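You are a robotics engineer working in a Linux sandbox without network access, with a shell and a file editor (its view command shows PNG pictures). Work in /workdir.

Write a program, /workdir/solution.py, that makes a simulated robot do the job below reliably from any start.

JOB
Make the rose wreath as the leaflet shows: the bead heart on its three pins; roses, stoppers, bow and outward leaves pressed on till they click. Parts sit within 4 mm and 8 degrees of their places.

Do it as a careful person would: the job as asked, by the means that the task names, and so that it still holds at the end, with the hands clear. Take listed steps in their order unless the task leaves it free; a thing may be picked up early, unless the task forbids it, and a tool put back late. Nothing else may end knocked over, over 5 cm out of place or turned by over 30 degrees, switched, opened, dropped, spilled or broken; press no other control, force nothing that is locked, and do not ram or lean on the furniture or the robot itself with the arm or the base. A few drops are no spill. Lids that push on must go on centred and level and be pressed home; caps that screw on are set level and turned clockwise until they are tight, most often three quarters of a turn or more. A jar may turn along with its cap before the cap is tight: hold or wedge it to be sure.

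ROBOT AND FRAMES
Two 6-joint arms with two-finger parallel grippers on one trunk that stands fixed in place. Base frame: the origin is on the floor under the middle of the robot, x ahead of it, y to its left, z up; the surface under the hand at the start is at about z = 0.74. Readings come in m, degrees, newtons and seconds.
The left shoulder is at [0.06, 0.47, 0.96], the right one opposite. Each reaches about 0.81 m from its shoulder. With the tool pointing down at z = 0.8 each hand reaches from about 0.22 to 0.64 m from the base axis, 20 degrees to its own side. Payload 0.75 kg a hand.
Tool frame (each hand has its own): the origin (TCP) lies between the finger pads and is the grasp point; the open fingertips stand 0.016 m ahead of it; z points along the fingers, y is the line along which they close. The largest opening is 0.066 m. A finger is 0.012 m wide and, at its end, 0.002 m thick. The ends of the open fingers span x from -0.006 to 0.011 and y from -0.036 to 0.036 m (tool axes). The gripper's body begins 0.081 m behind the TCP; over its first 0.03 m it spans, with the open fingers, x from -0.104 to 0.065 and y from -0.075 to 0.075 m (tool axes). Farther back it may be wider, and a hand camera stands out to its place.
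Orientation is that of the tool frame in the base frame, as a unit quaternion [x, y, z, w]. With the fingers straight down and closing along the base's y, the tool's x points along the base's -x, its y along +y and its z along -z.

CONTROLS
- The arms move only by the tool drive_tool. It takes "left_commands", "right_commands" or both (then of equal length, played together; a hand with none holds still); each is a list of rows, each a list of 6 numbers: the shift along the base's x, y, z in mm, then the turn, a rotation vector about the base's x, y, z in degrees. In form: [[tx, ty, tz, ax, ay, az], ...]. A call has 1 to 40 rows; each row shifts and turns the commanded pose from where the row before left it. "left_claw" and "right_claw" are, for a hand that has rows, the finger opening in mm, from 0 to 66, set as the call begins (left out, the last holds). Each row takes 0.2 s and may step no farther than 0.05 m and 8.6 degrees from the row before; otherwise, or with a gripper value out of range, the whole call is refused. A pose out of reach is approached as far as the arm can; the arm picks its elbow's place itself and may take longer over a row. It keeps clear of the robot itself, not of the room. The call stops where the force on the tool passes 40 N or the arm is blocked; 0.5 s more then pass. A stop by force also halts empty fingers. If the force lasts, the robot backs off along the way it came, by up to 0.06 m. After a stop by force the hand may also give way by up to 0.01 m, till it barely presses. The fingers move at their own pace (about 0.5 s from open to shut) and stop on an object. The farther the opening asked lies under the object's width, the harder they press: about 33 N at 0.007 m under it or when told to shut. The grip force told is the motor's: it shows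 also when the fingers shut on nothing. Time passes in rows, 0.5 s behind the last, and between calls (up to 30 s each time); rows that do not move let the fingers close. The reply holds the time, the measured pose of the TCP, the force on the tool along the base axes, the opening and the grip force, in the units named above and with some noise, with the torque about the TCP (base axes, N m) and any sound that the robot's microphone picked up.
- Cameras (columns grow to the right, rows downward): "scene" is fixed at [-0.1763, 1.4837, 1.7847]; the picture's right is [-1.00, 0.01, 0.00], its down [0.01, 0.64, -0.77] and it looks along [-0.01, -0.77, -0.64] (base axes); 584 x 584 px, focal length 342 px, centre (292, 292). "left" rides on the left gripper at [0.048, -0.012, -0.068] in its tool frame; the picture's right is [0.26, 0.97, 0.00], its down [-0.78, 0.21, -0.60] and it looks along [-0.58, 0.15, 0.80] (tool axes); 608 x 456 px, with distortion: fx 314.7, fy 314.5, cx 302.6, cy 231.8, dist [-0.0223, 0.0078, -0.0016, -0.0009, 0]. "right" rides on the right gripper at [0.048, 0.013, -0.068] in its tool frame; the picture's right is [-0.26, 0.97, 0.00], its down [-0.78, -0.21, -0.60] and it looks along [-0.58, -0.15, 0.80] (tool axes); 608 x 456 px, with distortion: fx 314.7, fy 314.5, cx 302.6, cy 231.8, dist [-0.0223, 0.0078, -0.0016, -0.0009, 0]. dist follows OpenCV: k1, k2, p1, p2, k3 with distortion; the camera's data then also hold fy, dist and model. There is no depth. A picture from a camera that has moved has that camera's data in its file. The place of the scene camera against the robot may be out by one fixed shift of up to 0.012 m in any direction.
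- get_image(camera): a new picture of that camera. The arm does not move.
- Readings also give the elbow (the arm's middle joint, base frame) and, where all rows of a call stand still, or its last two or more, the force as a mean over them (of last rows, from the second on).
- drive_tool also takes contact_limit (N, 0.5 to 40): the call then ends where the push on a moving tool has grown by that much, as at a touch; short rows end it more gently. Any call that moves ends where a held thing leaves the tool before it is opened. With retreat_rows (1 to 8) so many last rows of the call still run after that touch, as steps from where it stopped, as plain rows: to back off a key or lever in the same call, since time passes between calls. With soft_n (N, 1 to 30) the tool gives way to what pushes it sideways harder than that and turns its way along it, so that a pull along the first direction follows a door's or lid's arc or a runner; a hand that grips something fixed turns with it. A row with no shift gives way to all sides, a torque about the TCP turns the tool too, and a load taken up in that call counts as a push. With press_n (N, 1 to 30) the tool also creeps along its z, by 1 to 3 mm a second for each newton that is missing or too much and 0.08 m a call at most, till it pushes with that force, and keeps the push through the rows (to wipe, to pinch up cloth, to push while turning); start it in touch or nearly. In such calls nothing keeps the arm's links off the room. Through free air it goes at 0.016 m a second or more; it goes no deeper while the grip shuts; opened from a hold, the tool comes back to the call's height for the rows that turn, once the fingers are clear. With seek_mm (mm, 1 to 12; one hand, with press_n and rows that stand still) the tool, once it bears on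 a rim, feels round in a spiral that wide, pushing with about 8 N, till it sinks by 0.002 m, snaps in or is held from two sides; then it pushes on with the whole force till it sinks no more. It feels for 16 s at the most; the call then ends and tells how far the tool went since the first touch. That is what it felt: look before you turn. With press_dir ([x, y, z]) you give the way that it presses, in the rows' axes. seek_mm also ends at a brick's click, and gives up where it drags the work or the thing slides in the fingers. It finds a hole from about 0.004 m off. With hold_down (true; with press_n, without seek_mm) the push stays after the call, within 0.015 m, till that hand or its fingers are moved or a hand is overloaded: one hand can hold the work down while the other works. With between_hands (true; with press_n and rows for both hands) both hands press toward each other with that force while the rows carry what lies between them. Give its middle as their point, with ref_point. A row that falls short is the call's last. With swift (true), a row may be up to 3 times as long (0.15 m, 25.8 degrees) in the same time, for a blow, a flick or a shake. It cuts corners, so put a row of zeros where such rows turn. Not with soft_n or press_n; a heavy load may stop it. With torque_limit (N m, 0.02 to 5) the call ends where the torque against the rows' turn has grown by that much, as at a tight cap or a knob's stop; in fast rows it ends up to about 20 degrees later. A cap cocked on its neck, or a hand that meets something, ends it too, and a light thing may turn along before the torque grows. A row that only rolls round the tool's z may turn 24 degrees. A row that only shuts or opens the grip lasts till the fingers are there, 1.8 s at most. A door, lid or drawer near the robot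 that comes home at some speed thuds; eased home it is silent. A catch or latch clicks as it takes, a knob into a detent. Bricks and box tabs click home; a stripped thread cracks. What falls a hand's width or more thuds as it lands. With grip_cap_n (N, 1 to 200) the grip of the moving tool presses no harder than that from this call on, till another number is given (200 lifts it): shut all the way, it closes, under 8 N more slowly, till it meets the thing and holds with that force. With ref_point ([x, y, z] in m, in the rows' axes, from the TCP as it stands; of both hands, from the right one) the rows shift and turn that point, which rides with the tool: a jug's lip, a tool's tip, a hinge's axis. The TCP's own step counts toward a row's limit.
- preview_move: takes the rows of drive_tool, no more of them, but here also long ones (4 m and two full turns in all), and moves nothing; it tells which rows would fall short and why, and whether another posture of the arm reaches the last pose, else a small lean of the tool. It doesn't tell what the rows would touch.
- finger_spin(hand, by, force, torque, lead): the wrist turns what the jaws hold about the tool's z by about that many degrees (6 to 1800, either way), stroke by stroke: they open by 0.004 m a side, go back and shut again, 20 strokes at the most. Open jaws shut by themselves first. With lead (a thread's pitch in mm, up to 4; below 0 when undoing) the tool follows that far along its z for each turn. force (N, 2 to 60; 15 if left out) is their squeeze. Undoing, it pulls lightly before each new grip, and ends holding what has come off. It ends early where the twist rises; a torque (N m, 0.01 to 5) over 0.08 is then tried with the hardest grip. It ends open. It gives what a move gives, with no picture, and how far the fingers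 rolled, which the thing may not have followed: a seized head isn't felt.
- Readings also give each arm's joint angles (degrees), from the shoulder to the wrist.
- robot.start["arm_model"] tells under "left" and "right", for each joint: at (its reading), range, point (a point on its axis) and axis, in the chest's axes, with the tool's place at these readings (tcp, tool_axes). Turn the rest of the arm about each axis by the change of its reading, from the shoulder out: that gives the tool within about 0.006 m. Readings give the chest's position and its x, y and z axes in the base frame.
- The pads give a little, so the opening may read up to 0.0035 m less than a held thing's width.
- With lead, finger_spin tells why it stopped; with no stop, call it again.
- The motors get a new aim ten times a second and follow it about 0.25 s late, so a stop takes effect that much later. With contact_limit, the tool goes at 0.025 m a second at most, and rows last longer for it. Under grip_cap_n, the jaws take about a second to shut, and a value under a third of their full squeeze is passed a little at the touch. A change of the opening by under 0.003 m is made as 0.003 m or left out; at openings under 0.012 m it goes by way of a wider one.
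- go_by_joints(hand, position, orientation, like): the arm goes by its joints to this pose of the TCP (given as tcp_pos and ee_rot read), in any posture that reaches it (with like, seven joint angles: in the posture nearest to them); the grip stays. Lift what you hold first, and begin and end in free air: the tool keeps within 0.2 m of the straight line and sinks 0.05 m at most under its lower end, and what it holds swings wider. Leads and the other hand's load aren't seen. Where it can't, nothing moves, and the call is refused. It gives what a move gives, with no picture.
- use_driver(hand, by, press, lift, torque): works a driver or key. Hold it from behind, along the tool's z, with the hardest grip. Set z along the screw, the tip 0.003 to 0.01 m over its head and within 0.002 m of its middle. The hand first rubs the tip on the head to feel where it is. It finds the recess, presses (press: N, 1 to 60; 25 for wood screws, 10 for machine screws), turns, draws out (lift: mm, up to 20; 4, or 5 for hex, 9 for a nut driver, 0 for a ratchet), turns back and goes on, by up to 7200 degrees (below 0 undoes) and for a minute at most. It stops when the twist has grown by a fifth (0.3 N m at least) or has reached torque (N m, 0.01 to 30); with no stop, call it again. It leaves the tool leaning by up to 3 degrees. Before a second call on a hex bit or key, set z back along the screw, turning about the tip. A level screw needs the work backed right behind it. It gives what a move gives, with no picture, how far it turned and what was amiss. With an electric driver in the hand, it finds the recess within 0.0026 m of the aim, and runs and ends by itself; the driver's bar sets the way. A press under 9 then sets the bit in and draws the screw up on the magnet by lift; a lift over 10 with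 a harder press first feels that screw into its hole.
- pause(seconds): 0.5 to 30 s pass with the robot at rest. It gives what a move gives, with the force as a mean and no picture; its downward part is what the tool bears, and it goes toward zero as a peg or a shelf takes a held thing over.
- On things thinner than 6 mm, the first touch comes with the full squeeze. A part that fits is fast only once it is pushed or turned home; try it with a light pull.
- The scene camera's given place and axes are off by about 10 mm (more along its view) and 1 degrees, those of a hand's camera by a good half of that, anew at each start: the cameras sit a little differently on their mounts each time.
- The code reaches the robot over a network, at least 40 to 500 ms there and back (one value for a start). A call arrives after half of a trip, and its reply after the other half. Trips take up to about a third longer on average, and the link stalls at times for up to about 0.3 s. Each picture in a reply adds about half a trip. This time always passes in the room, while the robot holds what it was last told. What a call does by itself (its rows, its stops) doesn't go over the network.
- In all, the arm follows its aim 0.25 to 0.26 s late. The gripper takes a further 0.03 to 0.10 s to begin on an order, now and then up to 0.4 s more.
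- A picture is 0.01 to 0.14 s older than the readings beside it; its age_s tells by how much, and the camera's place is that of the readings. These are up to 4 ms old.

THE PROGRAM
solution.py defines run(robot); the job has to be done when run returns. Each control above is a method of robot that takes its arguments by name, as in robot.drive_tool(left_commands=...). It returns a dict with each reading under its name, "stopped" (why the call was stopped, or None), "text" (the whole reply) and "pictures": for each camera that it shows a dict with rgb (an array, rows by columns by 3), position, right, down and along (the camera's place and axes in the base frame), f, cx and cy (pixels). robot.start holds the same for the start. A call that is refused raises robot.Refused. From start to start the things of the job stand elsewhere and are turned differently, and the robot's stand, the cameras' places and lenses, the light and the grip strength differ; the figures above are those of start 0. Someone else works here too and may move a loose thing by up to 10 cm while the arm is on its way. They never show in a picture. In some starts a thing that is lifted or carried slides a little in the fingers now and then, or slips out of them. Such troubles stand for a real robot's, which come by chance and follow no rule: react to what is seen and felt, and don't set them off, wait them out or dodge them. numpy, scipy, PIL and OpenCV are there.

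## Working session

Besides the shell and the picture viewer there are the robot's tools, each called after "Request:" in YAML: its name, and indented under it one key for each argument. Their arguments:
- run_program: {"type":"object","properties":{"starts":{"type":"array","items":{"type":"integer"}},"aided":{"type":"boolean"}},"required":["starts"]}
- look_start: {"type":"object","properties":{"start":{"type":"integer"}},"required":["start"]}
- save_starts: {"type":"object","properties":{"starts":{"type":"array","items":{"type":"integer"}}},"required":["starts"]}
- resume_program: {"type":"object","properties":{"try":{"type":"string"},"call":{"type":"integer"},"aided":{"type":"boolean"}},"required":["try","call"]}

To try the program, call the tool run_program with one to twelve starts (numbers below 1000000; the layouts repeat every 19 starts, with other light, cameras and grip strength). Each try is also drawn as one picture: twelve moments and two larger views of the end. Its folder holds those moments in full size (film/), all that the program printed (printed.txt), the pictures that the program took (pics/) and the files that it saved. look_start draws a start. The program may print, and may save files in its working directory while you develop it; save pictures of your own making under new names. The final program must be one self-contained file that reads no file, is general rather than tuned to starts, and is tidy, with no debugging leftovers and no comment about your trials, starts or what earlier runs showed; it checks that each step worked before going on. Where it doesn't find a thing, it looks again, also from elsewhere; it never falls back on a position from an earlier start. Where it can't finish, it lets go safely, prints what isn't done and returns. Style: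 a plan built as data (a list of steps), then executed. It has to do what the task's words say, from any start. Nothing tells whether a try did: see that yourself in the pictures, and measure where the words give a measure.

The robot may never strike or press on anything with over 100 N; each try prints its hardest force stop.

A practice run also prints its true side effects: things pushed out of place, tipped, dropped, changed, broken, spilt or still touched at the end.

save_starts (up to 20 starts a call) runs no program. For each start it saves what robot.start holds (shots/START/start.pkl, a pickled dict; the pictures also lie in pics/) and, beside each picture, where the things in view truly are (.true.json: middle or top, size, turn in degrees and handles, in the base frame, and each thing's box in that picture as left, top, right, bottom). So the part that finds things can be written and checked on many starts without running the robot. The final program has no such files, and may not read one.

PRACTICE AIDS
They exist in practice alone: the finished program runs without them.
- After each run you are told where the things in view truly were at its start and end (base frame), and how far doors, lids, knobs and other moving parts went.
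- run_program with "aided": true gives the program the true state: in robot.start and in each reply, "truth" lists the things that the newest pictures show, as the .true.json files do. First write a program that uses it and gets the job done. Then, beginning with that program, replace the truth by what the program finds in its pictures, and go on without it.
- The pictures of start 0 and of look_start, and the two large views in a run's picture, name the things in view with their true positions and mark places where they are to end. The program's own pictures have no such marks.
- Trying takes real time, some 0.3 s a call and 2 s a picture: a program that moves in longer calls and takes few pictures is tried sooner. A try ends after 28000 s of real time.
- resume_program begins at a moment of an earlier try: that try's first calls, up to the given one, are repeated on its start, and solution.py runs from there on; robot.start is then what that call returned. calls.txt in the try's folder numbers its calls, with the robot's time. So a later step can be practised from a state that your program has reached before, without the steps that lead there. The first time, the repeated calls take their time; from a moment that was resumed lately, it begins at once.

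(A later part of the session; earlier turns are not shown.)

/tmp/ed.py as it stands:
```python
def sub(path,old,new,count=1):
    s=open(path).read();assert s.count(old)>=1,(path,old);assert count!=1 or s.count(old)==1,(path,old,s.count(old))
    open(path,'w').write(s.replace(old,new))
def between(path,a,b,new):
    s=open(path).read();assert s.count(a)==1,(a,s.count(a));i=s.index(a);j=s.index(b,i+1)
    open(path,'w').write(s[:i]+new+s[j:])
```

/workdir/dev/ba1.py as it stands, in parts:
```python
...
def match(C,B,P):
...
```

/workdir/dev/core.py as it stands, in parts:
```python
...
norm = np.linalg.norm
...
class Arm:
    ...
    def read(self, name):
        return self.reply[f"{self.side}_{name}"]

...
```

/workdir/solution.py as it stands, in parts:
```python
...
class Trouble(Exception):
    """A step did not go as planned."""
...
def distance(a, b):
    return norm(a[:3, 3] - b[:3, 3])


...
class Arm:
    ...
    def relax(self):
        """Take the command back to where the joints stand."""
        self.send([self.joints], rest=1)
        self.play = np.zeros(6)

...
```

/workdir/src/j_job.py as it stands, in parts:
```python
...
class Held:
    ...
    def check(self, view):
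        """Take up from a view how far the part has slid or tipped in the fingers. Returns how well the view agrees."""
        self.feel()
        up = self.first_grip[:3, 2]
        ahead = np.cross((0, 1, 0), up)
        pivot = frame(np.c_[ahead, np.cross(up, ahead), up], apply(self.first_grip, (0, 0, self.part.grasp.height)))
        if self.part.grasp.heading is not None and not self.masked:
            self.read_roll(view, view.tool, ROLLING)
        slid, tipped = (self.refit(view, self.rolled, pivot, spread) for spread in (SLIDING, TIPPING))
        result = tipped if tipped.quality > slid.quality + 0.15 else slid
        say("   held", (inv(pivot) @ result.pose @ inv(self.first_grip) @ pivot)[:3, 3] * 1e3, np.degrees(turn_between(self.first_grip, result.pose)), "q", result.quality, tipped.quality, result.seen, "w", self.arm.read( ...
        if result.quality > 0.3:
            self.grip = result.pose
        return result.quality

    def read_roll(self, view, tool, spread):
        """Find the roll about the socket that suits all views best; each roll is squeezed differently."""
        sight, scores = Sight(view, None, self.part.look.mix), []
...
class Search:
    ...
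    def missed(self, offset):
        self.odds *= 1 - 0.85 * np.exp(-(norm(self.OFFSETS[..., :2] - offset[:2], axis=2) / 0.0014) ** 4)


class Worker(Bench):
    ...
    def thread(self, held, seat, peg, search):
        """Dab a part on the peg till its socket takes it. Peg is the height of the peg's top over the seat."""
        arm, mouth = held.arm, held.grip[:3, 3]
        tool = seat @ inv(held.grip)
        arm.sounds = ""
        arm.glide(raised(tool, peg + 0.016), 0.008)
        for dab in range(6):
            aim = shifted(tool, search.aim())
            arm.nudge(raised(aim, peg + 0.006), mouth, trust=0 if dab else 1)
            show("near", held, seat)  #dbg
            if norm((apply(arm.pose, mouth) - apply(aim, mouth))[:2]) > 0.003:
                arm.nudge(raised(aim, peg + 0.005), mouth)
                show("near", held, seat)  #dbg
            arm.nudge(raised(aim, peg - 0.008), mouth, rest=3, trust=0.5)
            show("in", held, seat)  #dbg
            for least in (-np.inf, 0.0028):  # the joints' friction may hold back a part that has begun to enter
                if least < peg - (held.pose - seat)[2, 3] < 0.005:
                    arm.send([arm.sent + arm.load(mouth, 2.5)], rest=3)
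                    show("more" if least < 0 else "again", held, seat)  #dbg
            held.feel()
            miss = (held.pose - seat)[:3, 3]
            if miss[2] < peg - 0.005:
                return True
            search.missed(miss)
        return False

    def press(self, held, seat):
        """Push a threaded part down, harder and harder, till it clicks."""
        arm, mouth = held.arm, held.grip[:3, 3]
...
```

```bash
cd /workdir && python3 - <<'E'
import re,glob,numpy as np
rows=[]
for f in sorted(glob.glob('runs/02[0-5]_start*/out.txt')):
    L=open(f).read().split('\n')
    kind=None
    for i,l in enumerate(L):
        m=re.match(r'^(red rose|cream rose|pink rose|bead heart|stopper|leaf sprig|bow) ',l)
        if m: kind=m.group(1)
        m=re.match(r'^\s+held \[(.*?)\] \[(.*?)\] q ([\d.]+) ([\d.]+) (\d+)',l)
        if m:
            d=np.array(eval('['+m.group(1)+']'));r=np.array(eval('['+m.group(2)+']'))
            q,q2=float(m.group(3)),float(m.group(4))
            if q<=0.3 and (np.linalg.norm(d)>1.5 or np.linalg.norm(r)>3):
                print(f[5:18],i+1,kind,d,r,q,q2)
E
```

```text
020_start38/o 57 cream rose [ 0.27 -0.09  0.1 ] [1.58 0.02 5.3 ] 0.28 0.31
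020_start38/o 135 pink rose [-0.98 -0.21  1.97] [ 0.   -0.   -0.02] 0.2 0.3
020_start38/o 136 pink rose [-0.75 -0.12  1.39] [ 0.   -0.   -0.02] 0.16 0.31
020_start41/o 121 pink rose [-0.07  0.05 -0.04] [0.85 0.01 5.98] 0.24 0.22
020_start41/o 127 pink rose [-0.   -0.48 -5.4 ] [ 0.01 -0.   -0.01] 0.14 0.27
020_start41/o 128 pink rose [-0.02 -0.5  -5.33] [ 0.01 -0.01 -0.02] 0.24 0.33
020_start46/o 11 red rose [-0.   -0.23 -4.41] [ 0.   -0.   -0.01] 0.08 0.09
022_start54/o 143 bow [-0.03  1.53 -0.28] [-0.27 -0.01  1.55] 0.11 0.12
022_start54/o 145 bow [-0.    1.51 -0.31] [-0.27 -0.01  1.57] 0.11 0.12
024_start56/o 68 cream rose [ 0.07 -0.33 -3.16] [-0.    0.   -0.01] 0.11 0.07
024_start60/o 169 pink rose [ 0.08  0.18 -0.04] [-0.79 -0.04 -5.95] 0.18 0.19
024_start63/o 10 red rose [-0.04 -0.12 -0.07] [2.26 0.02 5.86] 0.21 0.2
024_start63/o 11 red rose [ 0.08 -0.1  -0.19] [2.21 0.02 5.75] 0.24 0.23
025_start70/o 61 cream rose [-0.56 -0.61 -0.83] [0.53 0.01 3.9 ] 0.23 0.24
025_start70/o 62 cream rose [-0.86 -0.45 -0.26] [0.52 0.   3.82] 0.2 0.19
025_start71/o 83 pink rose [ 0.48 -0.08 -0.53] [-1.2   0.02 -8.47] 0.18 0.17
025_start71/o 84 pink rose [ 0.06 -0.03  0.12] [-1.17  0.02 -8.26] 0.29 0.28
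025_start75/o 55 cream rose [11.9  -1.85 -8.19] [-0. -0.  0.] 0.04 0.09
025_start75/o 56 cream rose [10.52 -1.56 -8.01] [-0. -0.  0.] 0.02 0.04
025_start77/o 145 pink rose [ 1.44 -0.66 -7.4 ] [ 0. -0. -0.] 0.07 0.09
025_start77/o 146 pink rose [ 1.23 -0.5  -6.99] [ 0.   -0.   -0.01] 0.08 0.09
025_start77/o 166 pink rose [ 1.58  0.23 -7.36] [-0.01 -0.    0.01] 0.16 0.26
025_start77/o 167 pink rose [ 1.7   0.1  -7.68] [-0.01  0.    0.03] 0.18 0.32
```

```bash
cd /workdir && grep -n "def distance" -A3 src/*.py; grep -n "_TOP\b.*=\|^PAD\|^RIM\|PAD, RIM" src/e_shapes.py src/a_base.py | head; python3 - <<'E'
import re,glob,numpy as np,collections
Z=collections.defaultdict(list)
for f in sorted(glob.glob('runs/02[0-5]_start*/out.txt')):
    L=open(f).read().split('\n')
    kind=None
    for i,l in enumerate(L):
        m=re.match(r'^(red rose|cream rose|pink rose|bead heart|stopper|leaf sprig|bow) ',l)
        if m: kind=m.group(1).split()[-1]
        m=re.match(r'^\s+(more) \[(.*?)\]',l)
        if m:
            d=np.array(eval('['+m.group(2)+']'))
            Z[kind].append((d[2],f[5:17],i+1))
for k,v in Z.items():
    v.sort()
    z=np.array([a[0] for a in v])
    print(k,len(v),np.percentile(z,[5,25,50,75,90,95,100]).round(1))
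    print('   ',[(round(a[0],1),a[1]) for a in v if a[1]!='025_start77/'][-8:])
E
```

```text
src/a_base.py:57:def distance(a, b):
src/a_base.py-58-    return norm(a[:3, 3] - b[:3, 3])
src/a_base.py-59-
src/a_base.py-60-
rose 312 [ 8.3 11.  13.1 18.  19.9 20.7 28.8]
    [(np.float64(20.6), '020_start46/'), (np.float64(20.7), '024_start59/'), (np.float64(20.8), '020_start46/'), (np.float64(20.8), '020_start46/'), (np.float64(20.8), '025_start71/'), (np.float64(20.8), '020_start46/'), (np.float64(21.0), '020_start40/'), (np.float64(24.2), '020_start46/')]
bow 56 [ 6.1 10.3 11.7 13.5 16.1 26.2 51.5]
    [(np.float64(15.8), '022_start54/'), (np.float64(16.0), '022_start54/'), (np.float64(16.2), '022_start54/'), (np.float64(16.6), '022_start54/'), (np.float64(24.8), '022_start54/'), (np.float64(30.5), '022_start54/'), (np.float64(40.6), '022_start54/'), (np.float64(51.5), '022_start54/')]
sprig 85 [ 4.3  5.7  6.8 11.3 14.4 14.6 16.6]
    [(np.float64(14.5), '025_start73/'), (np.float64(14.5), '025_start73/'), (np.float64(14.6), '025_start73/'), (np.float64(14.6), '025_start73/'), (np.float64(14.8), '020_start41/'), (np.float64(15.1), '022_start43/'), (np.float64(15.4), '020_start46/'), (np.float64(16.6), '020_start46/')]
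stopper 58 [ 4.4  7.5 12.3 12.6 12.8 14.  15.1]
    [(np.float64(12.7), '020_start44/'), (np.float64(12.7), '020_start44/'), (np.float64(12.8), '020_start44/'), (np.float64(12.9), '020_start44/'), (np.float64(14.0), '024_start58/'), (np.float64(14.0), '020_start43/'), (np.float64(15.1), '020_start46/'), (np.float64(15.1), '024_start56/')]
```

```bash
cd /workdir && grep -n "def travel" -A32 src/h_bench.py; grep -n "def relax" -A10 src/b_arm.py; sed -n 50,75p runs/025_start75/out.txt | cut -c1-150
```

```text
56:    def travel(self, arm, pose, hang=0.02, **options):
57-        """Take the tool up, across and down to a pose. Hang is how far a load reaches below the tool."""
58-        for other in self.busy - {arm}:
59-            self.park(other)
60-        self.busy.add(arm)
61-        here, lowest = arm.pose, SAFE_HEIGHT + hang - 0.02
62-        first, last = (arm.eased(raised(m, max(lowest - m[2, 3], 0))) for m in (here, pose))
63-        if norm(pose[:2, 3] - here[:2, 3]) < 0.012 and norm(turn_between(here, pose)) < rad(12):
64-            stopped = arm.glide(pose, **options)
65-        else:
66-            path = arm.line(here, first, 0.03) + self.crossing(arm, first, last)
67-            if norm(arm.eased(pose) - pose) > 0.001:  # a long swing may overshoot: near full reach, aim the rest anew
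68-                stopped = arm.follow(path) or arm.glide(pose, 0.025, **options)
69-            else:
70-                stopped = arm.follow(path + arm.line(last, pose, 0.025), **options)
71-        if stopped:
72-            raise Trouble(f"the {arm.side} arm was stopped on its way")
73-
74-    def crossing(self, arm, first, last):
75-        """A swing from one pose to another, drawn in toward the shoulder where the leaflet is in the way."""
76-        q0, q1 = arm.joints_for(first), arm.joints_for(last)
77-        n = int(max(distance(first, last) / 0.035, abs(q1 - q0).max() / rad(8))) + 1
78-        obstacles, shares = Obstacles([], self.leaflet), np.arange(1, n + 1) / n
79-        for inward in (0, 0.04, 0.08, 0.12):
80-            poses = np.array([arm.pose_at(q0 + (q1 - q0) * t) for t in shares])
81-            poses[:, 2, 3] = first[2, 3] + (last[2, 3] - first[2, 3]) * shares
82-            outward = poses[:, :2, 3] - arm.shoulder[:2]
83-            poses[:, :2, 3] -= outward / norm(outward, axis=1)[:, None] * (inward * np.sin(np.pi * shares))[:, None]
84-            if n < 3 or obstacles.clearance(poses[:-1], hand_points(arm.side, 0.066)).min() > 0.008:
85-                break
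86-        return [*arm.joints_for(arm.eased(poses[:-1])), q1]
87-
88-    def park(self, arm):
165:    def relax(self):
166-        """Take the command back to where the joints stand."""
167-        self.send([self.joints], rest=1)
168-        self.play = np.zeros(6)
169-
170-    def load(self, point, force):
171-        """How far the commands have to lead the joints for this point of the tool to push down with a force."""
172-        return -force * self.jacobian(self.joints, point)[2] / self.STIFFNESS
173-
174-
   drawn [-5.29, -1.51, -0.0] [-5.72, -1.38, 0.3]
cream rose [82.0, -36.0] right from [584.0, -356.0] cost 2.75 lean 22.0 via None call 220
   inspect [3.48, -0.33] 0.88 158
   at [-1.04, -0.11, -0.98] 0.6 
   shut [-0.25, -0.15, 0.85] [-0.07, -0.29, -0.3] 0.74 w 43.4 g 33.2 grip [10.7, -0.16, 32.97]
   held [11.9, -1.85, -8.19] [-0.0, -0.0, 0.0] q 0.04 0.09 90 w 43.1
   held [10.52, -1.56, -8.01] [-0.0, -0.0, 0.0] q 0.02 0.04 90 w 43.1
   form [3.52, 0.6] 0.66 q 0.92 309
     near [0.07, 0.1, 27.13] rot [0.1, -0.1, 0.0] F [-4.4, -6.2, 0.5] 
     in [2.09, 2.4, 23.77] rot [0.8, -0.5, 0.1] F [-4.4, -5.5, 7.4] 
     more [0.34, 0.68, 14.94] rot [0.7, 0.1, -0.0] F [0.9, 1.0, 2.9] 
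     down [1.7, 2.26, 7.93] rot [1.4, -0.1, 0.2] F [-1.6, -1.4, 3.7] 
     press 4 [1.04, 1.81, 6.81] rot [1.1, -0.1, 0.3] F [-1.6, -2.2, 6.2] snap
cream rose [-61.0, 0.0] right from [456.0, -408.0] cost 0.35 lean 8.0 via None call 248
   inspect [0.95, 2.58] 0.93 171
   at [1.4, 0.71, 0.8] 1 
   shut [0.41, -0.05, 0.62] [-0.12, -0.09, -0.9] 0.81 w 43.4 g 32.8 grip [7.66, -0.03, 36.21]
   held [0.06, -0.21, -0.12] [-0.0, -0.0, 0.02] q 0.48 0.47 90 w 43.1
   held [-0.06, -0.16, 0.11] [0.0, -0.0, 0.01] q 0.47 0.51 90 w 43.1
   form [0.67, 0.02] 1.07 q 0.86 488
     near [1.09, -0.15, 28.24] rot [0.2, -0.4, -0.1] F [-0.3, -1.1, 0.9] 
     in [1.55, 2.27, 19.43] rot [0.5, -0.6, 0.0] F [0.9, 1.3, 8.3] 
     more [0.63, 0.92, 15.44] rot [0.1, -0.4, -0.0] F [-1.8, -5.0, 7.4] 
     again [-0.68, -0.2, 7.87] rot [-0.2, -0.2, 0.1] F [1.3, 1.5, 2.2] 
     down [-0.51, 1.52, 2.55] rot [0.2, -0.5, 0.2] F [0.7, 1.4, 1.8] 
     press 4 [-0.67, 1.18, 1.27] rot [0.1, -0.4, 0.2] F [1.1, 1.0, 4.9] 
```

```bash
cd /workdir && python3 - <<'E'
import sys
sys.path.insert(0,'/tmp')
from ed import *
p='src/j_job.py'
sub(p,'''        if result.quality > 0.3:
            self.grip = result.pose
        return result.quality
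''','''        if result.quality > 0.3:
            self.grip = result.pose
        elif distance(result.pose, self.grip) > 0.005:
            raise Trouble(f"the {self.part.kind} has moved in the fingers")
        return result.quality
''')
sub(p,'''            if miss[2] < peg - 0.005:
                return True
            search.missed(miss)
''','''            if miss[2] < peg - 0.005:
                return True
            if miss[2] > peg + 0.005:
                arm.relax()
                raise Trouble(f"the {held.part.kind} meets something above its peg")
            search.missed(miss)
''')
E
python3 dev/build.py dev/rec.py dev/e8.py; python3 -c "import ast;ast.parse(open('solution.py').read())"; cat dev/e8.py | head -30
```

```text
def force(S):
    pass
def go(robot):
    S=this_start()
    if S in FORCED: FORCED[S]()
    do0=Worker.do
    def do(w,step):
        ok=do0(w,step)
        if not ok: say('FAILED',step.kind)
        robot.save(); return ok
    Worker.do=do
    real_run(robot); w=WORKERS[-1]
    for arm in w.arms:
        for turn,lean in((0,0),(0,25)):
            note('final',form=w.form,slots=[(p.kind,p.slot) for p in w.parts]);w.view_from(arm,apply(w.form,(0.01,0,0.03)),turn,lean,0.3)
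    for a in list(w.busy): w.park(a)
def tip_tests(w,tests):
    for kind,tilt,drop in tests:
      try:
        grasp=GRASPS[kind];look=LOOKS[kind];best=None
        ways=np.array([pinching((0,0,grasp.height+0.002),rad(h),rad(l)) for h in([0] if is_round(kind) else (0,180) if kind=='leaf sprig' else (90,270,0,180)) for l in range(-60,61,6)])
        obstacles=w.obstacles();spots=w.free_spots('bow',obstacles)[::8][:14]
        for part in [p for p in w.parts if p.kind==kind and not getattr(p,'used',0)]:
            ob=w.obstacles(part)
            for arm in w.arms:
                tools=part.pose@turns(24 if is_round(kind) else 1)[:,None]@ways;pick=effort(arm,tools,grasp.opening,ob)
                for k in np.flatnonzero(np.isfinite(pick.min(0))):
                    for sg in(1,-1):
                        R=frame(Rotation.from_rotvec(ways[k][:3,1]*rad(tilt)*sg).as_matrix());low=apply(R,np.vstack(look.pieces))[:,2].min()
                        poses=np.array([frame(pos=s[:3,3]) for s in spots])[:,None]@turns(12)@raised(R,-low+drop)
```

Request:
run_program:
  starts: [69,76,77,79,80,81,82,83,84,85,86,87]

```text
start 69: the program ran to its end; ended at 1241 s after 753 calls; force stops 0; side effects: none; picture: runs/026_start69/film.png
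truly, at the start (base frame, m): pegged heart form middle [0.392, 0.07, 0.762], turned -90.0 degrees; leaf sprig middle [0.247, 0.3, 0.75], turned -92.0 degrees; leaf sprig middle [0.302, 0.191, 0.75], turned -79.0 degrees; leaf sprig middle [0.571, 0.543, 0.75], turned -134.0 degrees; leaf sprig middle [0.559, 0.333, 0.75], turned -82.0 degrees; eyelet bead heart middle [0.351, 0.428, 0.747], turned -95.0 degrees; cream silk rose middle [0.401, -0.254, 0.76], turned -145.0 degrees; cream silk rose middle [0.239, -0.368, 0.76], turned 55.0 degrees; cream silk rose middle [0.613, -0.294, 0.76], turned -57.0 degrees; pink silk rose middle [0.32, -0.235, 0.76], turned 59.0 degrees; pink silk rose middle [0.431, -0.174, 0.76], turned 97.0 degrees; red silk rose middle [0.24, -0.241, 0.76], turned -81.0 degrees; red silk rose middle [0.59, -0.125, 0.76], turned 20.0 degrees; pink silk rose middle [0.282, -0.152, 0.76], turned 122.0 degrees; pink silk rose middle [0.502, -0.268, 0.76], turned 72.0 degrees; pink silk rose middle [0.445, -0.354, 0.76], turned 161.0 degrees
truly, at the end (base frame, m): pegged heart form middle [0.39, 0.073, 0.762], turned -90.0 degrees; leaf sprig middle [0.417, -0.097, 0.774], turned 170.0 degrees; leaf sprig middle [0.415, 0.242, 0.774], turned 12.0 degrees; leaf sprig middle [0.539, 0.179, 0.774], turned -67.0 degrees; leaf sprig middle [0.539, -0.033, 0.774], turned -115.0 degrees; eyelet bead heart middle [0.392, 0.074, 0.771], turned -90.0 degrees; cream silk rose middle [0.319, 0.074, 0.784], turned -114.0 degrees; cream silk rose middle [0.462, 0.036, 0.784], turned -96.0 degrees; cream silk rose middle [0.463, 0.108, 0.784], turned -165.0 degrees; pink silk rose middle [0.361, 0.045, 0.784], turned 30.0 degrees; pink silk rose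 middle [0.407, -0.007, 0.784], turned 125.0 degrees; red silk rose middle [0.41, 0.046, 0.784], turned 125.0 degrees; red silk rose middle [0.41, 0.1, 0.784], turned 43.0 degrees; pink silk rose middle [0.408, 0.153, 0.784], turned -56.0 degrees; pink silk rose middle [0.458, -0.018, 0.784], turned -35.0 degrees; pink silk rose middle [0.459, 0.164, 0.784], turned -71.0 degrees

start 76: the program ran to its end; ended at 1533 s after 835 calls; force stops 0; side effects: none; picture: runs/026_start76/film.png
truly, at the start (base frame, m): pegged heart form middle [0.392, 0.17, 0.762], turned -90.0 degrees; leaf sprig middle [0.28, 0.443, 0.75], turned -76.0 degrees; leaf sprig middle [0.264, 0.244, 0.75], turned -80.0 degrees; leaf sprig middle [0.569, 0.576, 0.75], turned -151.0 degrees; leaf sprig middle [0.594, 0.311, 0.75], turned 27.0 degrees; eyelet bead heart middle [0.373, 0.52, 0.747], turned -88.0 degrees; cream silk rose middle [0.378, -0.063, 0.76], turned -17.0 degrees; cream silk rose middle [0.261, -0.055, 0.76], turned -43.0 degrees; cream silk rose middle [0.555, -0.237, 0.76], turned -19.0 degrees; pink silk rose middle [0.261, -0.135, 0.76], turned 51.0 degrees; pink silk rose middle [0.445, -0.245, 0.76], turned 2.0 degrees; red silk rose middle [0.238, -0.227, 0.76], turned 146.0 degrees; red silk rose middle [0.378, -0.136, 0.76], turned 170.0 degrees; pink silk rose middle [0.606, -0.157, 0.76], turned -16.0 degrees; pink silk rose middle [0.576, -0.078, 0.76], turned -92.0 degrees; pink silk rose middle [0.347, -0.216, 0.76], turned -53.0 degrees
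truly, at the end (base frame, m): pegged heart form middle [0.39, 0.169, 0.762], turned -90.0 degrees; leaf sprig middle [0.54, 0.066, 0.774], turned -112.0 degrees; leaf sprig middle [0.414, 0.338, 0.774], turned 14.0 degrees; leaf sprig middle [0.539, 0.275, 0.774], turned -70.0 degrees; leaf sprig middle [0.417, 0.0, 0.774], turned 165.0 degrees; eyelet bead heart middle [0.393, 0.169, 0.771], turned -90.0 degrees; cream silk rose middle [0.463, 0.133, 0.784], turned 6.0 degrees; cream silk rose middle [0.463, 0.205, 0.784], turned -149.0 degrees; cream silk rose middle [0.32, 0.169, 0.784], turned 28.0 degrees; pink silk rose middle [0.362, 0.141, 0.784], turned -53.0 degrees; pink silk rose middle [0.408, 0.249, 0.784], turned 135.0 degrees; red silk rose middle [0.411, 0.196, 0.784], turned -65.0 degrees; red silk rose middle [0.411, 0.142, 0.784], turned -61.0 degrees; pink silk rose middle [0.408, 0.089, 0.784], turned 10.0 degrees; pink silk rose middle [0.459, 0.26, 0.784], turned -21.0 degrees; pink silk rose middle [0.459, 0.078, 0.784], turned -83.0 degrees

start 77: the program ran to its end; ended at 1436 s after 807 calls; force stops 0; side effects: none; picture: runs/026_start77/film.png
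truly, at the start (base frame, m): pegged heart form middle [0.392, -0.03, 0.762], turned -90.0 degrees; leaf sprig middle [0.255, 0.224, 0.75], turned -85.0 degrees; leaf sprig middle [0.278, 0.097, 0.75], turned -130.0 degrees; leaf sprig middle [0.572, 0.328, 0.75], turned -7.0 degrees; leaf sprig middle [0.706, 0.455, 0.75], turned -48.0 degrees; eyelet bead heart middle [0.372, 0.332, 0.747], turned -90.0 degrees; cream silk rose middle [0.334, -0.337, 0.76], turned -75.0 degrees; cream silk rose middle [0.545, -0.384, 0.76], turned 67.0 degrees; pink silk rose middle [0.502, -0.303, 0.76], turned -175.0 degrees; pink silk rose middle [0.426, -0.271, 0.76], turned 47.0 degrees; red silk rose middle [0.542, -0.474, 0.76], turned 153.0 degrees; red silk rose middle [0.601, -0.196, 0.76], turned 38.0 degrees; pink silk rose middle [0.334, -0.254, 0.76], turned -117.0 degrees; pink silk rose middle [0.246, -0.451, 0.76], turned 5.0 degrees; pink silk rose middle [0.47, -0.426, 0.76], turned 1.0 degrees; red stopper middle [0.501, 0.249, 0.75], turned -101.0 degrees
truly, at the end (base frame, m): pegged heart form middle [0.393, -0.027, 0.762], turned -88.0 degrees; leaf sprig middle [0.412, 0.142, 0.774], turned 14.0 degrees; leaf sprig middle [0.546, -0.126, 0.774], turned -111.0 degrees; leaf sprig middle [0.538, 0.085, 0.774], turned -65.0 degrees; leaf sprig middle [0.427, -0.196, 0.774], turned 172.0 degrees; eyelet bead heart middle [0.395, -0.027, 0.771], turned -89.0 degrees; cream silk rose middle [0.323, -0.029, 0.784], turned -47.0 degrees; cream silk rose middle [0.467, -0.061, 0.784], turned 147.0 degrees; cream silk rose middle [0.465, 0.011, 0.784], turned 102.0 degrees; pink silk rose middle [0.408, 0.053, 0.784], turned -128.0 degrees; pink silk rose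 middle [0.413, -0.107, 0.784], turned 73.0 degrees; red silk rose middle [0.413, 0.0, 0.784], turned -153.0 degrees; red silk rose middle [0.414, -0.053, 0.784], turned 65.0 degrees; pink silk rose middle [0.366, -0.056, 0.784], turned -9.0 degrees; pink silk rose middle [0.464, -0.116, 0.784], turned 141.0 degrees; pink silk rose middle [0.459, 0.066, 0.784], turned -138.0 degrees

start 79: the program ran to its end; ended at 1271 s after 777 calls; force stops 0; side effects: none; picture: runs/026_start79/film.png
truly, at the start (base frame, m): pegged heart form middle [0.392, 0.07, 0.762], turned -90.0 degrees; leaf sprig middle [0.352, 0.399, 0.75], turned -108.0 degrees; leaf sprig middle [0.305, 0.189, 0.75], turned -101.0 degrees; leaf sprig middle [0.636, 0.54, 0.75], turned 14.0 degrees; leaf sprig middle [0.573, 0.425, 0.75], turned -90.0 degrees; eyelet bead heart middle [0.37, 0.408, 0.747], turned -90.0 degrees; cream silk rose middle [0.429, -0.146, 0.76], turned -80.0 degrees; cream silk rose middle [0.25, -0.233, 0.76], turned 95.0 degrees; cream silk rose middle [0.529, -0.189, 0.76], turned 88.0 degrees; pink silk rose middle [0.597, -0.284, 0.76], turned 150.0 degrees; pink silk rose middle [0.633, -0.183, 0.76], turned -17.0 degrees; red silk rose middle [0.288, -0.315, 0.76], turned 160.0 degrees; red silk rose middle [0.372, -0.38, 0.76], turned -81.0 degrees; pink silk rose middle [0.339, -0.167, 0.76], turned -118.0 degrees; pink silk rose middle [0.258, -0.145, 0.76], turned -2.0 degrees; pink silk rose middle [0.44, -0.228, 0.76], turned 159.0 degrees
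truly, at the end (base frame, m): pegged heart form middle [0.39, 0.072, 0.762], turned -89.0 degrees; leaf sprig middle [0.421, -0.097, 0.774], turned 170.0 degrees; leaf sprig middle [0.412, 0.242, 0.774], turned 12.0 degrees; leaf sprig middle [0.541, -0.03, 0.774], turned -114.0 degrees; leaf sprig middle [0.537, 0.182, 0.774], turned -66.0 degrees; eyelet bead heart middle [0.391, 0.073, 0.771], turned -89.0 degrees; cream silk rose middle [0.462, 0.109, 0.784], turned 106.0 degrees; cream silk rose middle [0.319, 0.071, 0.784], turned -30.0 degrees; cream silk rose middle [0.463, 0.037, 0.784], turned 71.0 degrees; pink silk rose middle [0.361, 0.1, 0.784], turned -179.0 degrees; pink silk rose middle [0.457, 0.164, 0.784], turned 45.0 degrees; red silk rose middle [0.411, 0.046, 0.784], turned 45.0 degrees; red silk rose middle [0.41, 0.1, 0.784], turned -169.0 degrees; pink silk rose middle [0.409, -0.007, 0.784], turned -114.0 degrees; pink silk rose middle [0.362, 0.044, 0.784], turned 37.0 degrees; pink silk rose middle [0.46, -0.018, 0.784], turned 151.0 degrees

start 80: the program ran to its end; ended at 1228 s after 799 calls; force stops 0; side effects: none; picture: runs/026_start80/film.png
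truly, at the start (base frame, m): pegged heart form middle [0.392, 0.07, 0.762], turned -90.0 degrees; leaf sprig middle [0.255, 0.32, 0.75], turned -80.0 degrees; leaf sprig middle [0.327, 0.215, 0.75], turned -84.0 degrees; leaf sprig middle [0.577, 0.467, 0.75], turned 90.0 degrees; leaf sprig middle [0.536, 0.309, 0.75], turned 84.0 degrees; eyelet bead heart middle [0.355, 0.415, 0.747], turned -89.0 degrees; cream silk rose middle [0.515, -0.327, 0.76], turned 85.0 degrees; cream silk rose middle [0.323, -0.151, 0.76], turned 156.0 degrees; cream silk rose middle [0.467, -0.176, 0.76], turned 166.0 degrees; pink silk rose middle [0.299, -0.282, 0.76], turned 71.0 degrees; pink silk rose middle [0.394, -0.22, 0.76], turned 94.0 degrees; red silk rose middle [0.336, -0.359, 0.76], turned 154.0 degrees; red silk rose middle [0.602, -0.284, 0.76], turned 101.0 degrees; pink silk rose middle [0.552, -0.167, 0.76], turned -25.0 degrees; pink silk rose middle [0.521, -0.252, 0.76], turned 114.0 degrees; pink silk rose middle [0.443, -0.293, 0.76], turned 171.0 degrees
truly, at the end (base frame, m): pegged heart form middle [0.388, 0.067, 0.762], turned -86.0 degrees; leaf sprig middle [0.428, -0.101, 0.774], turned 173.0 degrees; leaf sprig middle [0.531, 0.182, 0.774], turned -66.0 degrees; leaf sprig middle [0.402, 0.237, 0.774], turned 15.0 degrees; leaf sprig middle [0.545, -0.028, 0.774], turned -110.0 degrees; eyelet bead heart middle [0.392, 0.068, 0.771], turned -86.0 degrees; cream silk rose middle [0.318, 0.062, 0.784], turned 124.0 degrees; cream silk rose middle [0.459, 0.107, 0.784], turned 86.0 degrees; cream silk rose middle [0.463, 0.035, 0.784], turned 148.0 degrees; pink silk rose middle [0.451, 0.162, 0.784], turned 33.0 degrees; pink silk rose middle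 [0.401, 0.148, 0.784], turned 131.0 degrees; red silk rose middle [0.411, 0.041, 0.784], turned 48.0 degrees; red silk rose middle [0.407, 0.095, 0.784], turned 143.0 degrees; pink silk rose middle [0.463, -0.02, 0.784], turned 59.0 degrees; pink silk rose middle [0.358, 0.093, 0.784], turned 133.0 degrees; pink silk rose middle [0.411, -0.012, 0.784], turned -153.0 degrees

start 81: the program ran to its end; ended at 2073 s after 1264 calls; force stops 0; side effects: none; picture: runs/026_start81/film.png
truly, at the start (base frame, m): pegged heart form middle [0.392, 0.07, 0.762], turned -90.0 degrees; leaf sprig middle [0.243, 0.331, 0.75], turned -92.0 degrees; leaf sprig middle [0.253, 0.176, 0.75], turned -113.0 degrees; leaf sprig middle [0.561, 0.541, 0.75], turned -53.0 degrees; leaf sprig middle [0.562, 0.356, 0.75], turned 14.0 degrees; eyelet bead heart middle [0.354, 0.424, 0.747], turned -87.0 degrees; cream silk rose middle [0.349, -0.191, 0.76], turned -107.0 degrees; cream silk rose middle [0.256, -0.156, 0.76], turned -40.0 degrees; cream silk rose middle [0.355, -0.398, 0.76], turned -125.0 degrees; pink silk rose middle [0.255, -0.239, 0.76], turned 43.0 degrees; pink silk rose middle [0.465, -0.151, 0.76], turned 86.0 degrees; red silk rose middle [0.254, -0.337, 0.76], turned 104.0 degrees; red silk rose middle [0.439, -0.271, 0.76], turned -30.0 degrees; pink silk rose middle [0.596, -0.338, 0.76], turned -10.0 degrees; pink silk rose middle [0.548, -0.228, 0.76], turned -4.0 degrees; pink silk rose middle [0.351, -0.285, 0.76], turned -38.0 degrees
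truly, at the end (base frame, m): pegged heart form middle [0.388, 0.078, 0.762], turned -88.0 degrees; leaf sprig middle [0.42, -0.091, 0.774], turned 167.0 degrees; leaf sprig middle [0.407, 0.247, 0.774], turned 14.0 degrees; leaf sprig middle [0.533, 0.189, 0.774], turned -65.0 degrees; leaf sprig middle [0.54, -0.023, 0.774], turned -116.0 degrees; eyelet bead heart middle [0.39, 0.079, 0.771], turned -88.0 degrees; cream silk rose middle [0.461, 0.044, 0.784], turned 67.0 degrees; cream silk rose middle [0.459, 0.116, 0.784], turned -63.0 degrees; cream silk rose middle [0.317, 0.076, 0.784], turned 149.0 degrees; pink silk rose middle [0.459, -0.011, 0.784], turned -43.0 degrees; pink silk rose middle [0.403, 0.158, 0.784], turned 46.0 degrees; red silk rose middle [0.409, 0.051, 0.784], turned -29.0 degrees; red silk rose middle [0.407, 0.105, 0.784], turned -148.0 degrees; pink silk rose middle [0.407, -0.002, 0.784], turned 32.0 degrees; pink silk rose middle [0.358, 0.105, 0.784], turned 15.0 degrees; pink silk rose middle [0.454, 0.171, 0.784], turned 20.0 degrees

start 82: the program ran to its end; ended at 1435 s after 595 calls; force stops 0; side effects: none; picture: runs/026_start82/film.png
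truly, at the start (base frame, m): pegged heart form middle [0.392, 0.07, 0.762], turned -90.0 degrees; leaf sprig middle [0.251, 0.328, 0.75], turned -87.0 degrees; leaf sprig middle [0.294, 0.219, 0.75], turned -63.0 degrees; leaf sprig middle [0.548, 0.531, 0.75], turned -16.0 degrees; leaf sprig middle [0.598, 0.251, 0.75], turned 164.0 degrees; eyelet bead heart middle [0.37, 0.408, 0.747], turned -90.0 degrees; cream silk rose middle [0.345, -0.26, 0.76], turned 1.0 degrees; cream silk rose middle [0.482, -0.231, 0.76], turned 5.0 degrees; cream silk rose middle [0.565, -0.254, 0.76], turned -30.0 degrees; pink silk rose middle [0.268, -0.235, 0.76], turned 45.0 degrees; pink silk rose middle [0.399, -0.35, 0.76], turned 106.0 degrees; red silk rose middle [0.307, -0.324, 0.76], turned 176.0 degrees; red silk rose middle [0.594, -0.166, 0.76], turned 5.0 degrees; pink silk rose middle [0.308, -0.152, 0.76], turned -91.0 degrees; pink silk rose middle [0.646, -0.324, 0.76], turned 62.0 degrees; pink silk rose middle [0.397, -0.172, 0.76], turned -59.0 degrees
truly, at the end (base frame, m): pegged heart form middle [0.392, 0.068, 0.762], turned -90.0 degrees; leaf sprig middle [0.251, 0.328, 0.75], turned -87.0 degrees; leaf sprig middle [0.294, 0.219, 0.75], turned -63.0 degrees; leaf sprig middle [0.548, 0.531, 0.75], turned -16.0 degrees; leaf sprig middle [0.598, 0.251, 0.75], turned 164.0 degrees; eyelet bead heart middle [0.37, 0.408, 0.747], turned -90.0 degrees; cream silk rose middle [0.345, -0.26, 0.76], turned 1.0 degrees; cream silk rose middle [0.482, -0.231, 0.76], turned 5.0 degrees; cream silk rose middle [0.565, -0.254, 0.76], turned -30.0 degrees; pink silk rose middle [0.268, -0.235, 0.76], turned 45.0 degrees; pink silk rose middle [0.399, -0.35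, 0.76], turned 106.0 degrees; red silk rose middle [0.2, -0.292, 0.759], turned -174.0 degrees; red silk rose middle [0.412, 0.095, 0.784], turned 30.0 degrees; pink silk rose middle [0.308, -0.152, 0.76], turned -91.0 degrees; pink silk rose middle [0.646, -0.324, 0.76], turned 62.0 degrees; pink silk rose middle [0.397, -0.172, 0.76], turned -59.0 degrees

start 83: the program ran to its end; ended at 1431 s after 870 calls; force stops 0; side effects: none; picture: runs/026_start83/film.png
truly, at the start (base frame, m): pegged heart form middle [0.392, 0.07, 0.762], turned -90.0 degrees; leaf sprig middle [0.27, 0.332, 0.75], turned -83.0 degrees; leaf sprig middle [0.267, 0.223, 0.75], turned -122.0 degrees; leaf sprig middle [0.608, 0.237, 0.75], turned 142.0 degrees; leaf sprig middle [0.559, 0.525, 0.75], turned 44.0 degrees; eyelet bead heart middle [0.361, 0.414, 0.747], turned -91.0 degrees; cream silk rose middle [0.346, -0.242, 0.76], turned -98.0 degrees; cream silk rose middle [0.566, -0.163, 0.76], turned -22.0 degrees; cream silk rose middle [0.379, -0.344, 0.76], turned 152.0 degrees; pink silk rose middle [0.25, -0.27, 0.76], turned 29.0 degrees; pink silk rose middle [0.62, -0.245, 0.76], turned -106.0 degrees; red silk rose middle [0.515, -0.329, 0.76], turned 97.0 degrees; red silk rose middle [0.458, -0.228, 0.76], turned 172.0 degrees; pink silk rose middle [0.297, -0.161, 0.76], turned -34.0 degrees; pink silk rose middle [0.538, -0.262, 0.76], turned -168.0 degrees; pink silk rose middle [0.23, -0.37, 0.76], turned 90.0 degrees
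truly, at the end (base frame, m): pegged heart form middle [0.391, 0.07, 0.762], turned -89.0 degrees; leaf sprig middle [0.541, -0.034, 0.774], turned -120.0 degrees; leaf sprig middle [0.413, 0.239, 0.774], turned 12.0 degrees; leaf sprig middle [0.421, -0.1, 0.774], turned 169.0 degrees; leaf sprig middle [0.538, 0.179, 0.774], turned -66.0 degrees; eyelet bead heart middle [0.394, 0.069, 0.771], turned -89.0 degrees; cream silk rose middle [0.463, 0.107, 0.784], turned 176.0 degrees; cream silk rose middle [0.464, 0.035, 0.784], turned -30.0 degrees; cream silk rose middle [0.32, 0.069, 0.784], turned 47.0 degrees; pink silk rose middle [0.407, 0.15, 0.784], turned -60.0 degrees; pink silk rose middle [0.458, 0.162, 0.784], turned -130.0 degrees; red silk rose middle [0.412, 0.043, 0.784], turned 138.0 degrees; red silk rose middle [0.411, 0.097, 0.784], turned -20.0 degrees; pink silk rose middle [0.41, -0.01, 0.784], turned -29.0 degrees; pink silk rose middle [0.363, 0.041, 0.784], turned 167.0 degrees; pink silk rose middle [0.461, -0.02, 0.784], turned 0.0 degrees

start 84: the program ran to its end; ended at 1326 s after 812 calls; force stops 0; side effects: none; picture: runs/026_start84/film.png
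truly, at the start (base frame, m): pegged heart form middle [0.392, 0.07, 0.762], turned -90.0 degrees; leaf sprig middle [0.248, 0.315, 0.75], turned -99.0 degrees; leaf sprig middle [0.284, 0.184, 0.75], turned -96.0 degrees; leaf sprig middle [0.53, 0.524, 0.75], turned 87.0 degrees; leaf sprig middle [0.541, 0.395, 0.75], turned 154.0 degrees; eyelet bead heart middle [0.359, 0.421, 0.747], turned -91.0 degrees; cream silk rose middle [0.359, -0.233, 0.76], turned 15.0 degrees; cream silk rose middle [0.489, -0.276, 0.76], turned -3.0 degrees; cream silk rose middle [0.349, -0.165, 0.76], turned -85.0 degrees; pink silk rose middle [0.596, -0.058, 0.76], turned -75.0 degrees; pink silk rose middle [0.285, -0.348, 0.76], turned -128.0 degrees; red silk rose middle [0.487, -0.183, 0.76], turned 65.0 degrees; red silk rose middle [0.596, -0.365, 0.76], turned -97.0 degrees; pink silk rose middle [0.555, -0.282, 0.76], turned -80.0 degrees; pink silk rose middle [0.603, -0.146, 0.76], turned -164.0 degrees; pink silk rose middle [0.357, -0.335, 0.76], turned 172.0 degrees
truly, at the end (base frame, m): pegged heart form middle [0.389, 0.07, 0.762], turned -92.0 degrees; leaf sprig middle [0.413, -0.101, 0.774], turned 171.0 degrees; leaf sprig middle [0.542, 0.171, 0.774], turned -69.0 degrees; leaf sprig middle [0.42, 0.237, 0.774], turned 10.0 degrees; leaf sprig middle [0.535, -0.04, 0.774], turned -116.0 degrees; eyelet bead heart middle [0.39, 0.07, 0.771], turned -92.0 degrees; cream silk rose middle [0.461, 0.031, 0.784], turned 133.0 degrees; cream silk rose middle [0.463, 0.103, 0.784], turned 54.0 degrees; cream silk rose middle [0.319, 0.072, 0.784], turned -72.0 degrees; pink silk rose middle [0.461, 0.158, 0.784], turned 126.0 degrees; pink silk rose middle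 [0.41, 0.149, 0.784], turned -147.0 degrees; red silk rose middle [0.409, 0.042, 0.784], turned 78.0 degrees; red silk rose middle [0.411, 0.096, 0.784], turned -53.0 degrees; pink silk rose middle [0.36, 0.043, 0.784], turned -88.0 degrees; pink silk rose middle [0.455, -0.024, 0.784], turned -70.0 degrees; pink silk rose middle [0.404, -0.011, 0.784], turned -22.0 degrees

start 85: the program ran to its end; ended at 1316 s after 787 calls; force stops 0; side effects: none; picture: runs/026_start85/film.png
truly, at the start (base frame, m): pegged heart form middle [0.392, 0.07, 0.762], turned -90.0 degrees; leaf sprig middle [0.297, 0.294, 0.75], turned -82.0 degrees; leaf sprig middle [0.27, 0.158, 0.75], turned -80.0 degrees; leaf sprig middle [0.603, 0.535, 0.75], turned 24.0 degrees; leaf sprig middle [0.565, 0.427, 0.75], turned -44.0 degrees; eyelet bead heart middle [0.357, 0.423, 0.747], turned -85.0 degrees; cream silk rose middle [0.342, -0.219, 0.76], turned -80.0 degrees; cream silk rose middle [0.542, -0.344, 0.76], turned -52.0 degrees; pink silk rose middle [0.378, -0.406, 0.76], turned 24.0 degrees; pink silk rose middle [0.637, -0.204, 0.76], turned -133.0 degrees; red silk rose middle [0.555, -0.242, 0.76], turned 90.0 degrees; pink silk rose middle [0.364, -0.145, 0.76], turned -65.0 degrees; pink silk rose middle [0.591, -0.093, 0.76], turned -101.0 degrees; pink silk rose middle [0.339, -0.299, 0.76], turned 74.0 degrees; pink silk rose middle [0.471, -0.167, 0.76], turned -28.0 degrees; red stopper middle [0.385, 0.505, 0.75], turned -91.0 degrees
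truly, at the end (base frame, m): pegged heart form middle [0.394, 0.068, 0.762], turned -91.0 degrees; leaf sprig middle [0.544, 0.173, 0.774], turned -68.0 degrees; leaf sprig middle [0.421, 0.236, 0.774], turned 11.0 degrees; leaf sprig middle [0.542, -0.039, 0.774], turned -116.0 degrees; leaf sprig middle [0.42, -0.102, 0.774], turned 169.0 degrees; eyelet bead heart middle [0.395, 0.068, 0.771], turned -91.0 degrees; cream silk rose middle [0.324, 0.069, 0.784], turned -62.0 degrees; cream silk rose middle [0.467, 0.103, 0.784], turned -13.0 degrees; cream silk rose middle [0.466, 0.031, 0.784], turned -55.0 degrees; pink silk rose middle [0.413, 0.147, 0.784], turned 129.0 degrees; pink silk rose middle [0.461, -0.024, 0.784], turned -41.0 degrees; red silk rose middle [0.414, 0.04, 0.784], turned -156.0 degrees; red silk rose middle [0.415, 0.094, 0.784], turned 119.0 degrees; pink silk rose middle [0.365, 0.04, 0.784], turned -117.0 degrees; pink silk rose middle [0.464, 0.158, 0.784], turned -73.0 degrees; pink silk rose middle [0.41, -0.013, 0.784], turned 94.0 degrees

start 86: the program ran to its end; ended at 1230 s after 752 calls; force stops 0; side effects: none; picture: runs/026_start86/film.png
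truly, at the start (base frame, m): pegged heart form middle [0.392, 0.07, 0.762], turned -90.0 degrees; leaf sprig middle [0.272, 0.334, 0.75], turned -80.0 degrees; leaf sprig middle [0.32, 0.212, 0.75], turned -115.0 degrees; leaf sprig middle [0.577, 0.523, 0.75], turned -166.0 degrees; leaf sprig middle [0.576, 0.303, 0.75], turned -76.0 degrees; eyelet bead heart middle [0.37, 0.408, 0.747], turned -90.0 degrees; cream silk rose middle [0.5, -0.229, 0.76], turned -27.0 degrees; cream silk rose middle [0.261, -0.155, 0.76], turned -43.0 degrees; cream silk rose middle [0.632, -0.36, 0.76], turned 4.0 degrees; pink silk rose middle [0.425, -0.147, 0.76], turned 102.0 degrees; red silk rose middle [0.404, -0.24, 0.76], turned -127.0 degrees; pink silk rose middle [0.341, -0.155, 0.76], turned -121.0 degrees; pink silk rose middle [0.505, -0.324, 0.76], turned 10.0 degrees; pink silk rose middle [0.343, -0.335, 0.76], turned 33.0 degrees; pink silk rose middle [0.421, -0.315, 0.76], turned 20.0 degrees; red stopper middle [0.58, 0.139, 0.75], turned -66.0 degrees
truly, at the end (base frame, m): pegged heart form middle [0.389, 0.074, 0.762], turned -89.0 degrees; leaf sprig middle [0.42, -0.095, 0.774], turned 170.0 degrees; leaf sprig middle [0.412, 0.244, 0.774], turned 12.0 degrees; leaf sprig middle [0.536, 0.183, 0.774], turned -67.0 degrees; leaf sprig middle [0.54, -0.028, 0.774], turned -114.0 degrees; eyelet bead heart middle [0.391, 0.075, 0.771], turned -89.0 degrees; cream silk rose middle [0.319, 0.073, 0.784], turned 5.0 degrees; cream silk rose middle [0.461, 0.111, 0.784], turned 41.0 degrees; cream silk rose middle [0.462, 0.039, 0.784], turned 15.0 degrees; pink silk rose middle [0.459, -0.016, 0.784], turned -54.0 degrees; pink silk rose middle [0.361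, 0.046, 0.784], turned 65.0 degrees; red silk rose middle [0.41, 0.048, 0.784], turned 25.0 degrees; red silk rose middle [0.409, 0.102, 0.784], turned 101.0 degrees; pink silk rose middle [0.408, -0.005, 0.784], turned -118.0 degrees; pink silk rose middle [0.36, 0.102, 0.784], turned 36.0 degrees; pink silk rose middle [0.456, 0.166, 0.784], turned 111.0 degrees

start 87: the program ran to its end; ended at 1422 s after 778 calls; force stops 0; side effects: none; picture: runs/026_start87/film.png
truly, at the start (base frame, m): pegged heart form middle [0.392, 0.07, 0.762], turned -90.0 degrees; leaf sprig middle [0.247, 0.297, 0.75], turned -79.0 degrees; leaf sprig middle [0.257, 0.196, 0.75], turned -81.0 degrees; leaf sprig middle [0.645, 0.536, 0.75], turned 41.0 degrees; leaf sprig middle [0.61, 0.313, 0.75], turned -59.0 degrees; eyelet bead heart middle [0.353, 0.426, 0.747], turned -87.0 degrees; cream silk rose middle [0.347, -0.262, 0.76], turned -67.0 degrees; cream silk rose middle [0.255, -0.156, 0.76], turned -53.0 degrees; cream silk rose middle [0.617, -0.257, 0.76], turned -25.0 degrees; pink silk rose middle [0.243, -0.235, 0.76], turned 4.0 degrees; pink silk rose middle [0.536, -0.154, 0.76], turned -159.0 degrees; red silk rose middle [0.267, -0.309, 0.76], turned -124.0 degrees; red silk rose middle [0.536, -0.247, 0.76], turned 87.0 degrees; pink silk rose middle [0.358, -0.169, 0.76], turned -118.0 degrees; pink silk rose middle [0.436, -0.24, 0.76], turned -15.0 degrees; pink silk rose middle [0.258, -0.389, 0.76], turned -107.0 degrees
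truly, at the end (base frame, m): pegged heart form middle [0.39, 0.07, 0.762], turned -88.0 degrees; leaf sprig middle [0.41, 0.24, 0.774], turned 14.0 degrees; leaf sprig middle [0.536, 0.181, 0.774], turned -65.0 degrees; leaf sprig middle [0.423, -0.099, 0.774], turned 172.0 degrees; leaf sprig middle [0.543, -0.029, 0.774], turned -110.0 degrees; eyelet bead heart middle [0.391, 0.07, 0.771], turned -88.0 degrees; cream silk rose middle [0.319, 0.068, 0.784], turned -180.0 degrees; cream silk rose middle [0.461, 0.108, 0.784], turned 31.0 degrees; cream silk rose middle [0.463, 0.036, 0.784], turned -29.0 degrees; pink silk rose middle [0.405, 0.151, 0.784], turned 126.0 degrees; pink silk rose middle [0.461, -0.019, 0.784], turned -78.0 degrees; red silk rose middle [0.411, 0.044, 0.784], turned 122.0 degrees; red silk rose middle [0.41, 0.098, 0.784], turned 121.0 degrees; pink silk rose middle [0.362, 0.041, 0.784], turned 56.0 degrees; pink silk rose middle [0.41, -0.009, 0.784], turned -128.0 degrees; pink silk rose middle [0.456, 0.163, 0.784], turned 151.0 degrees
```

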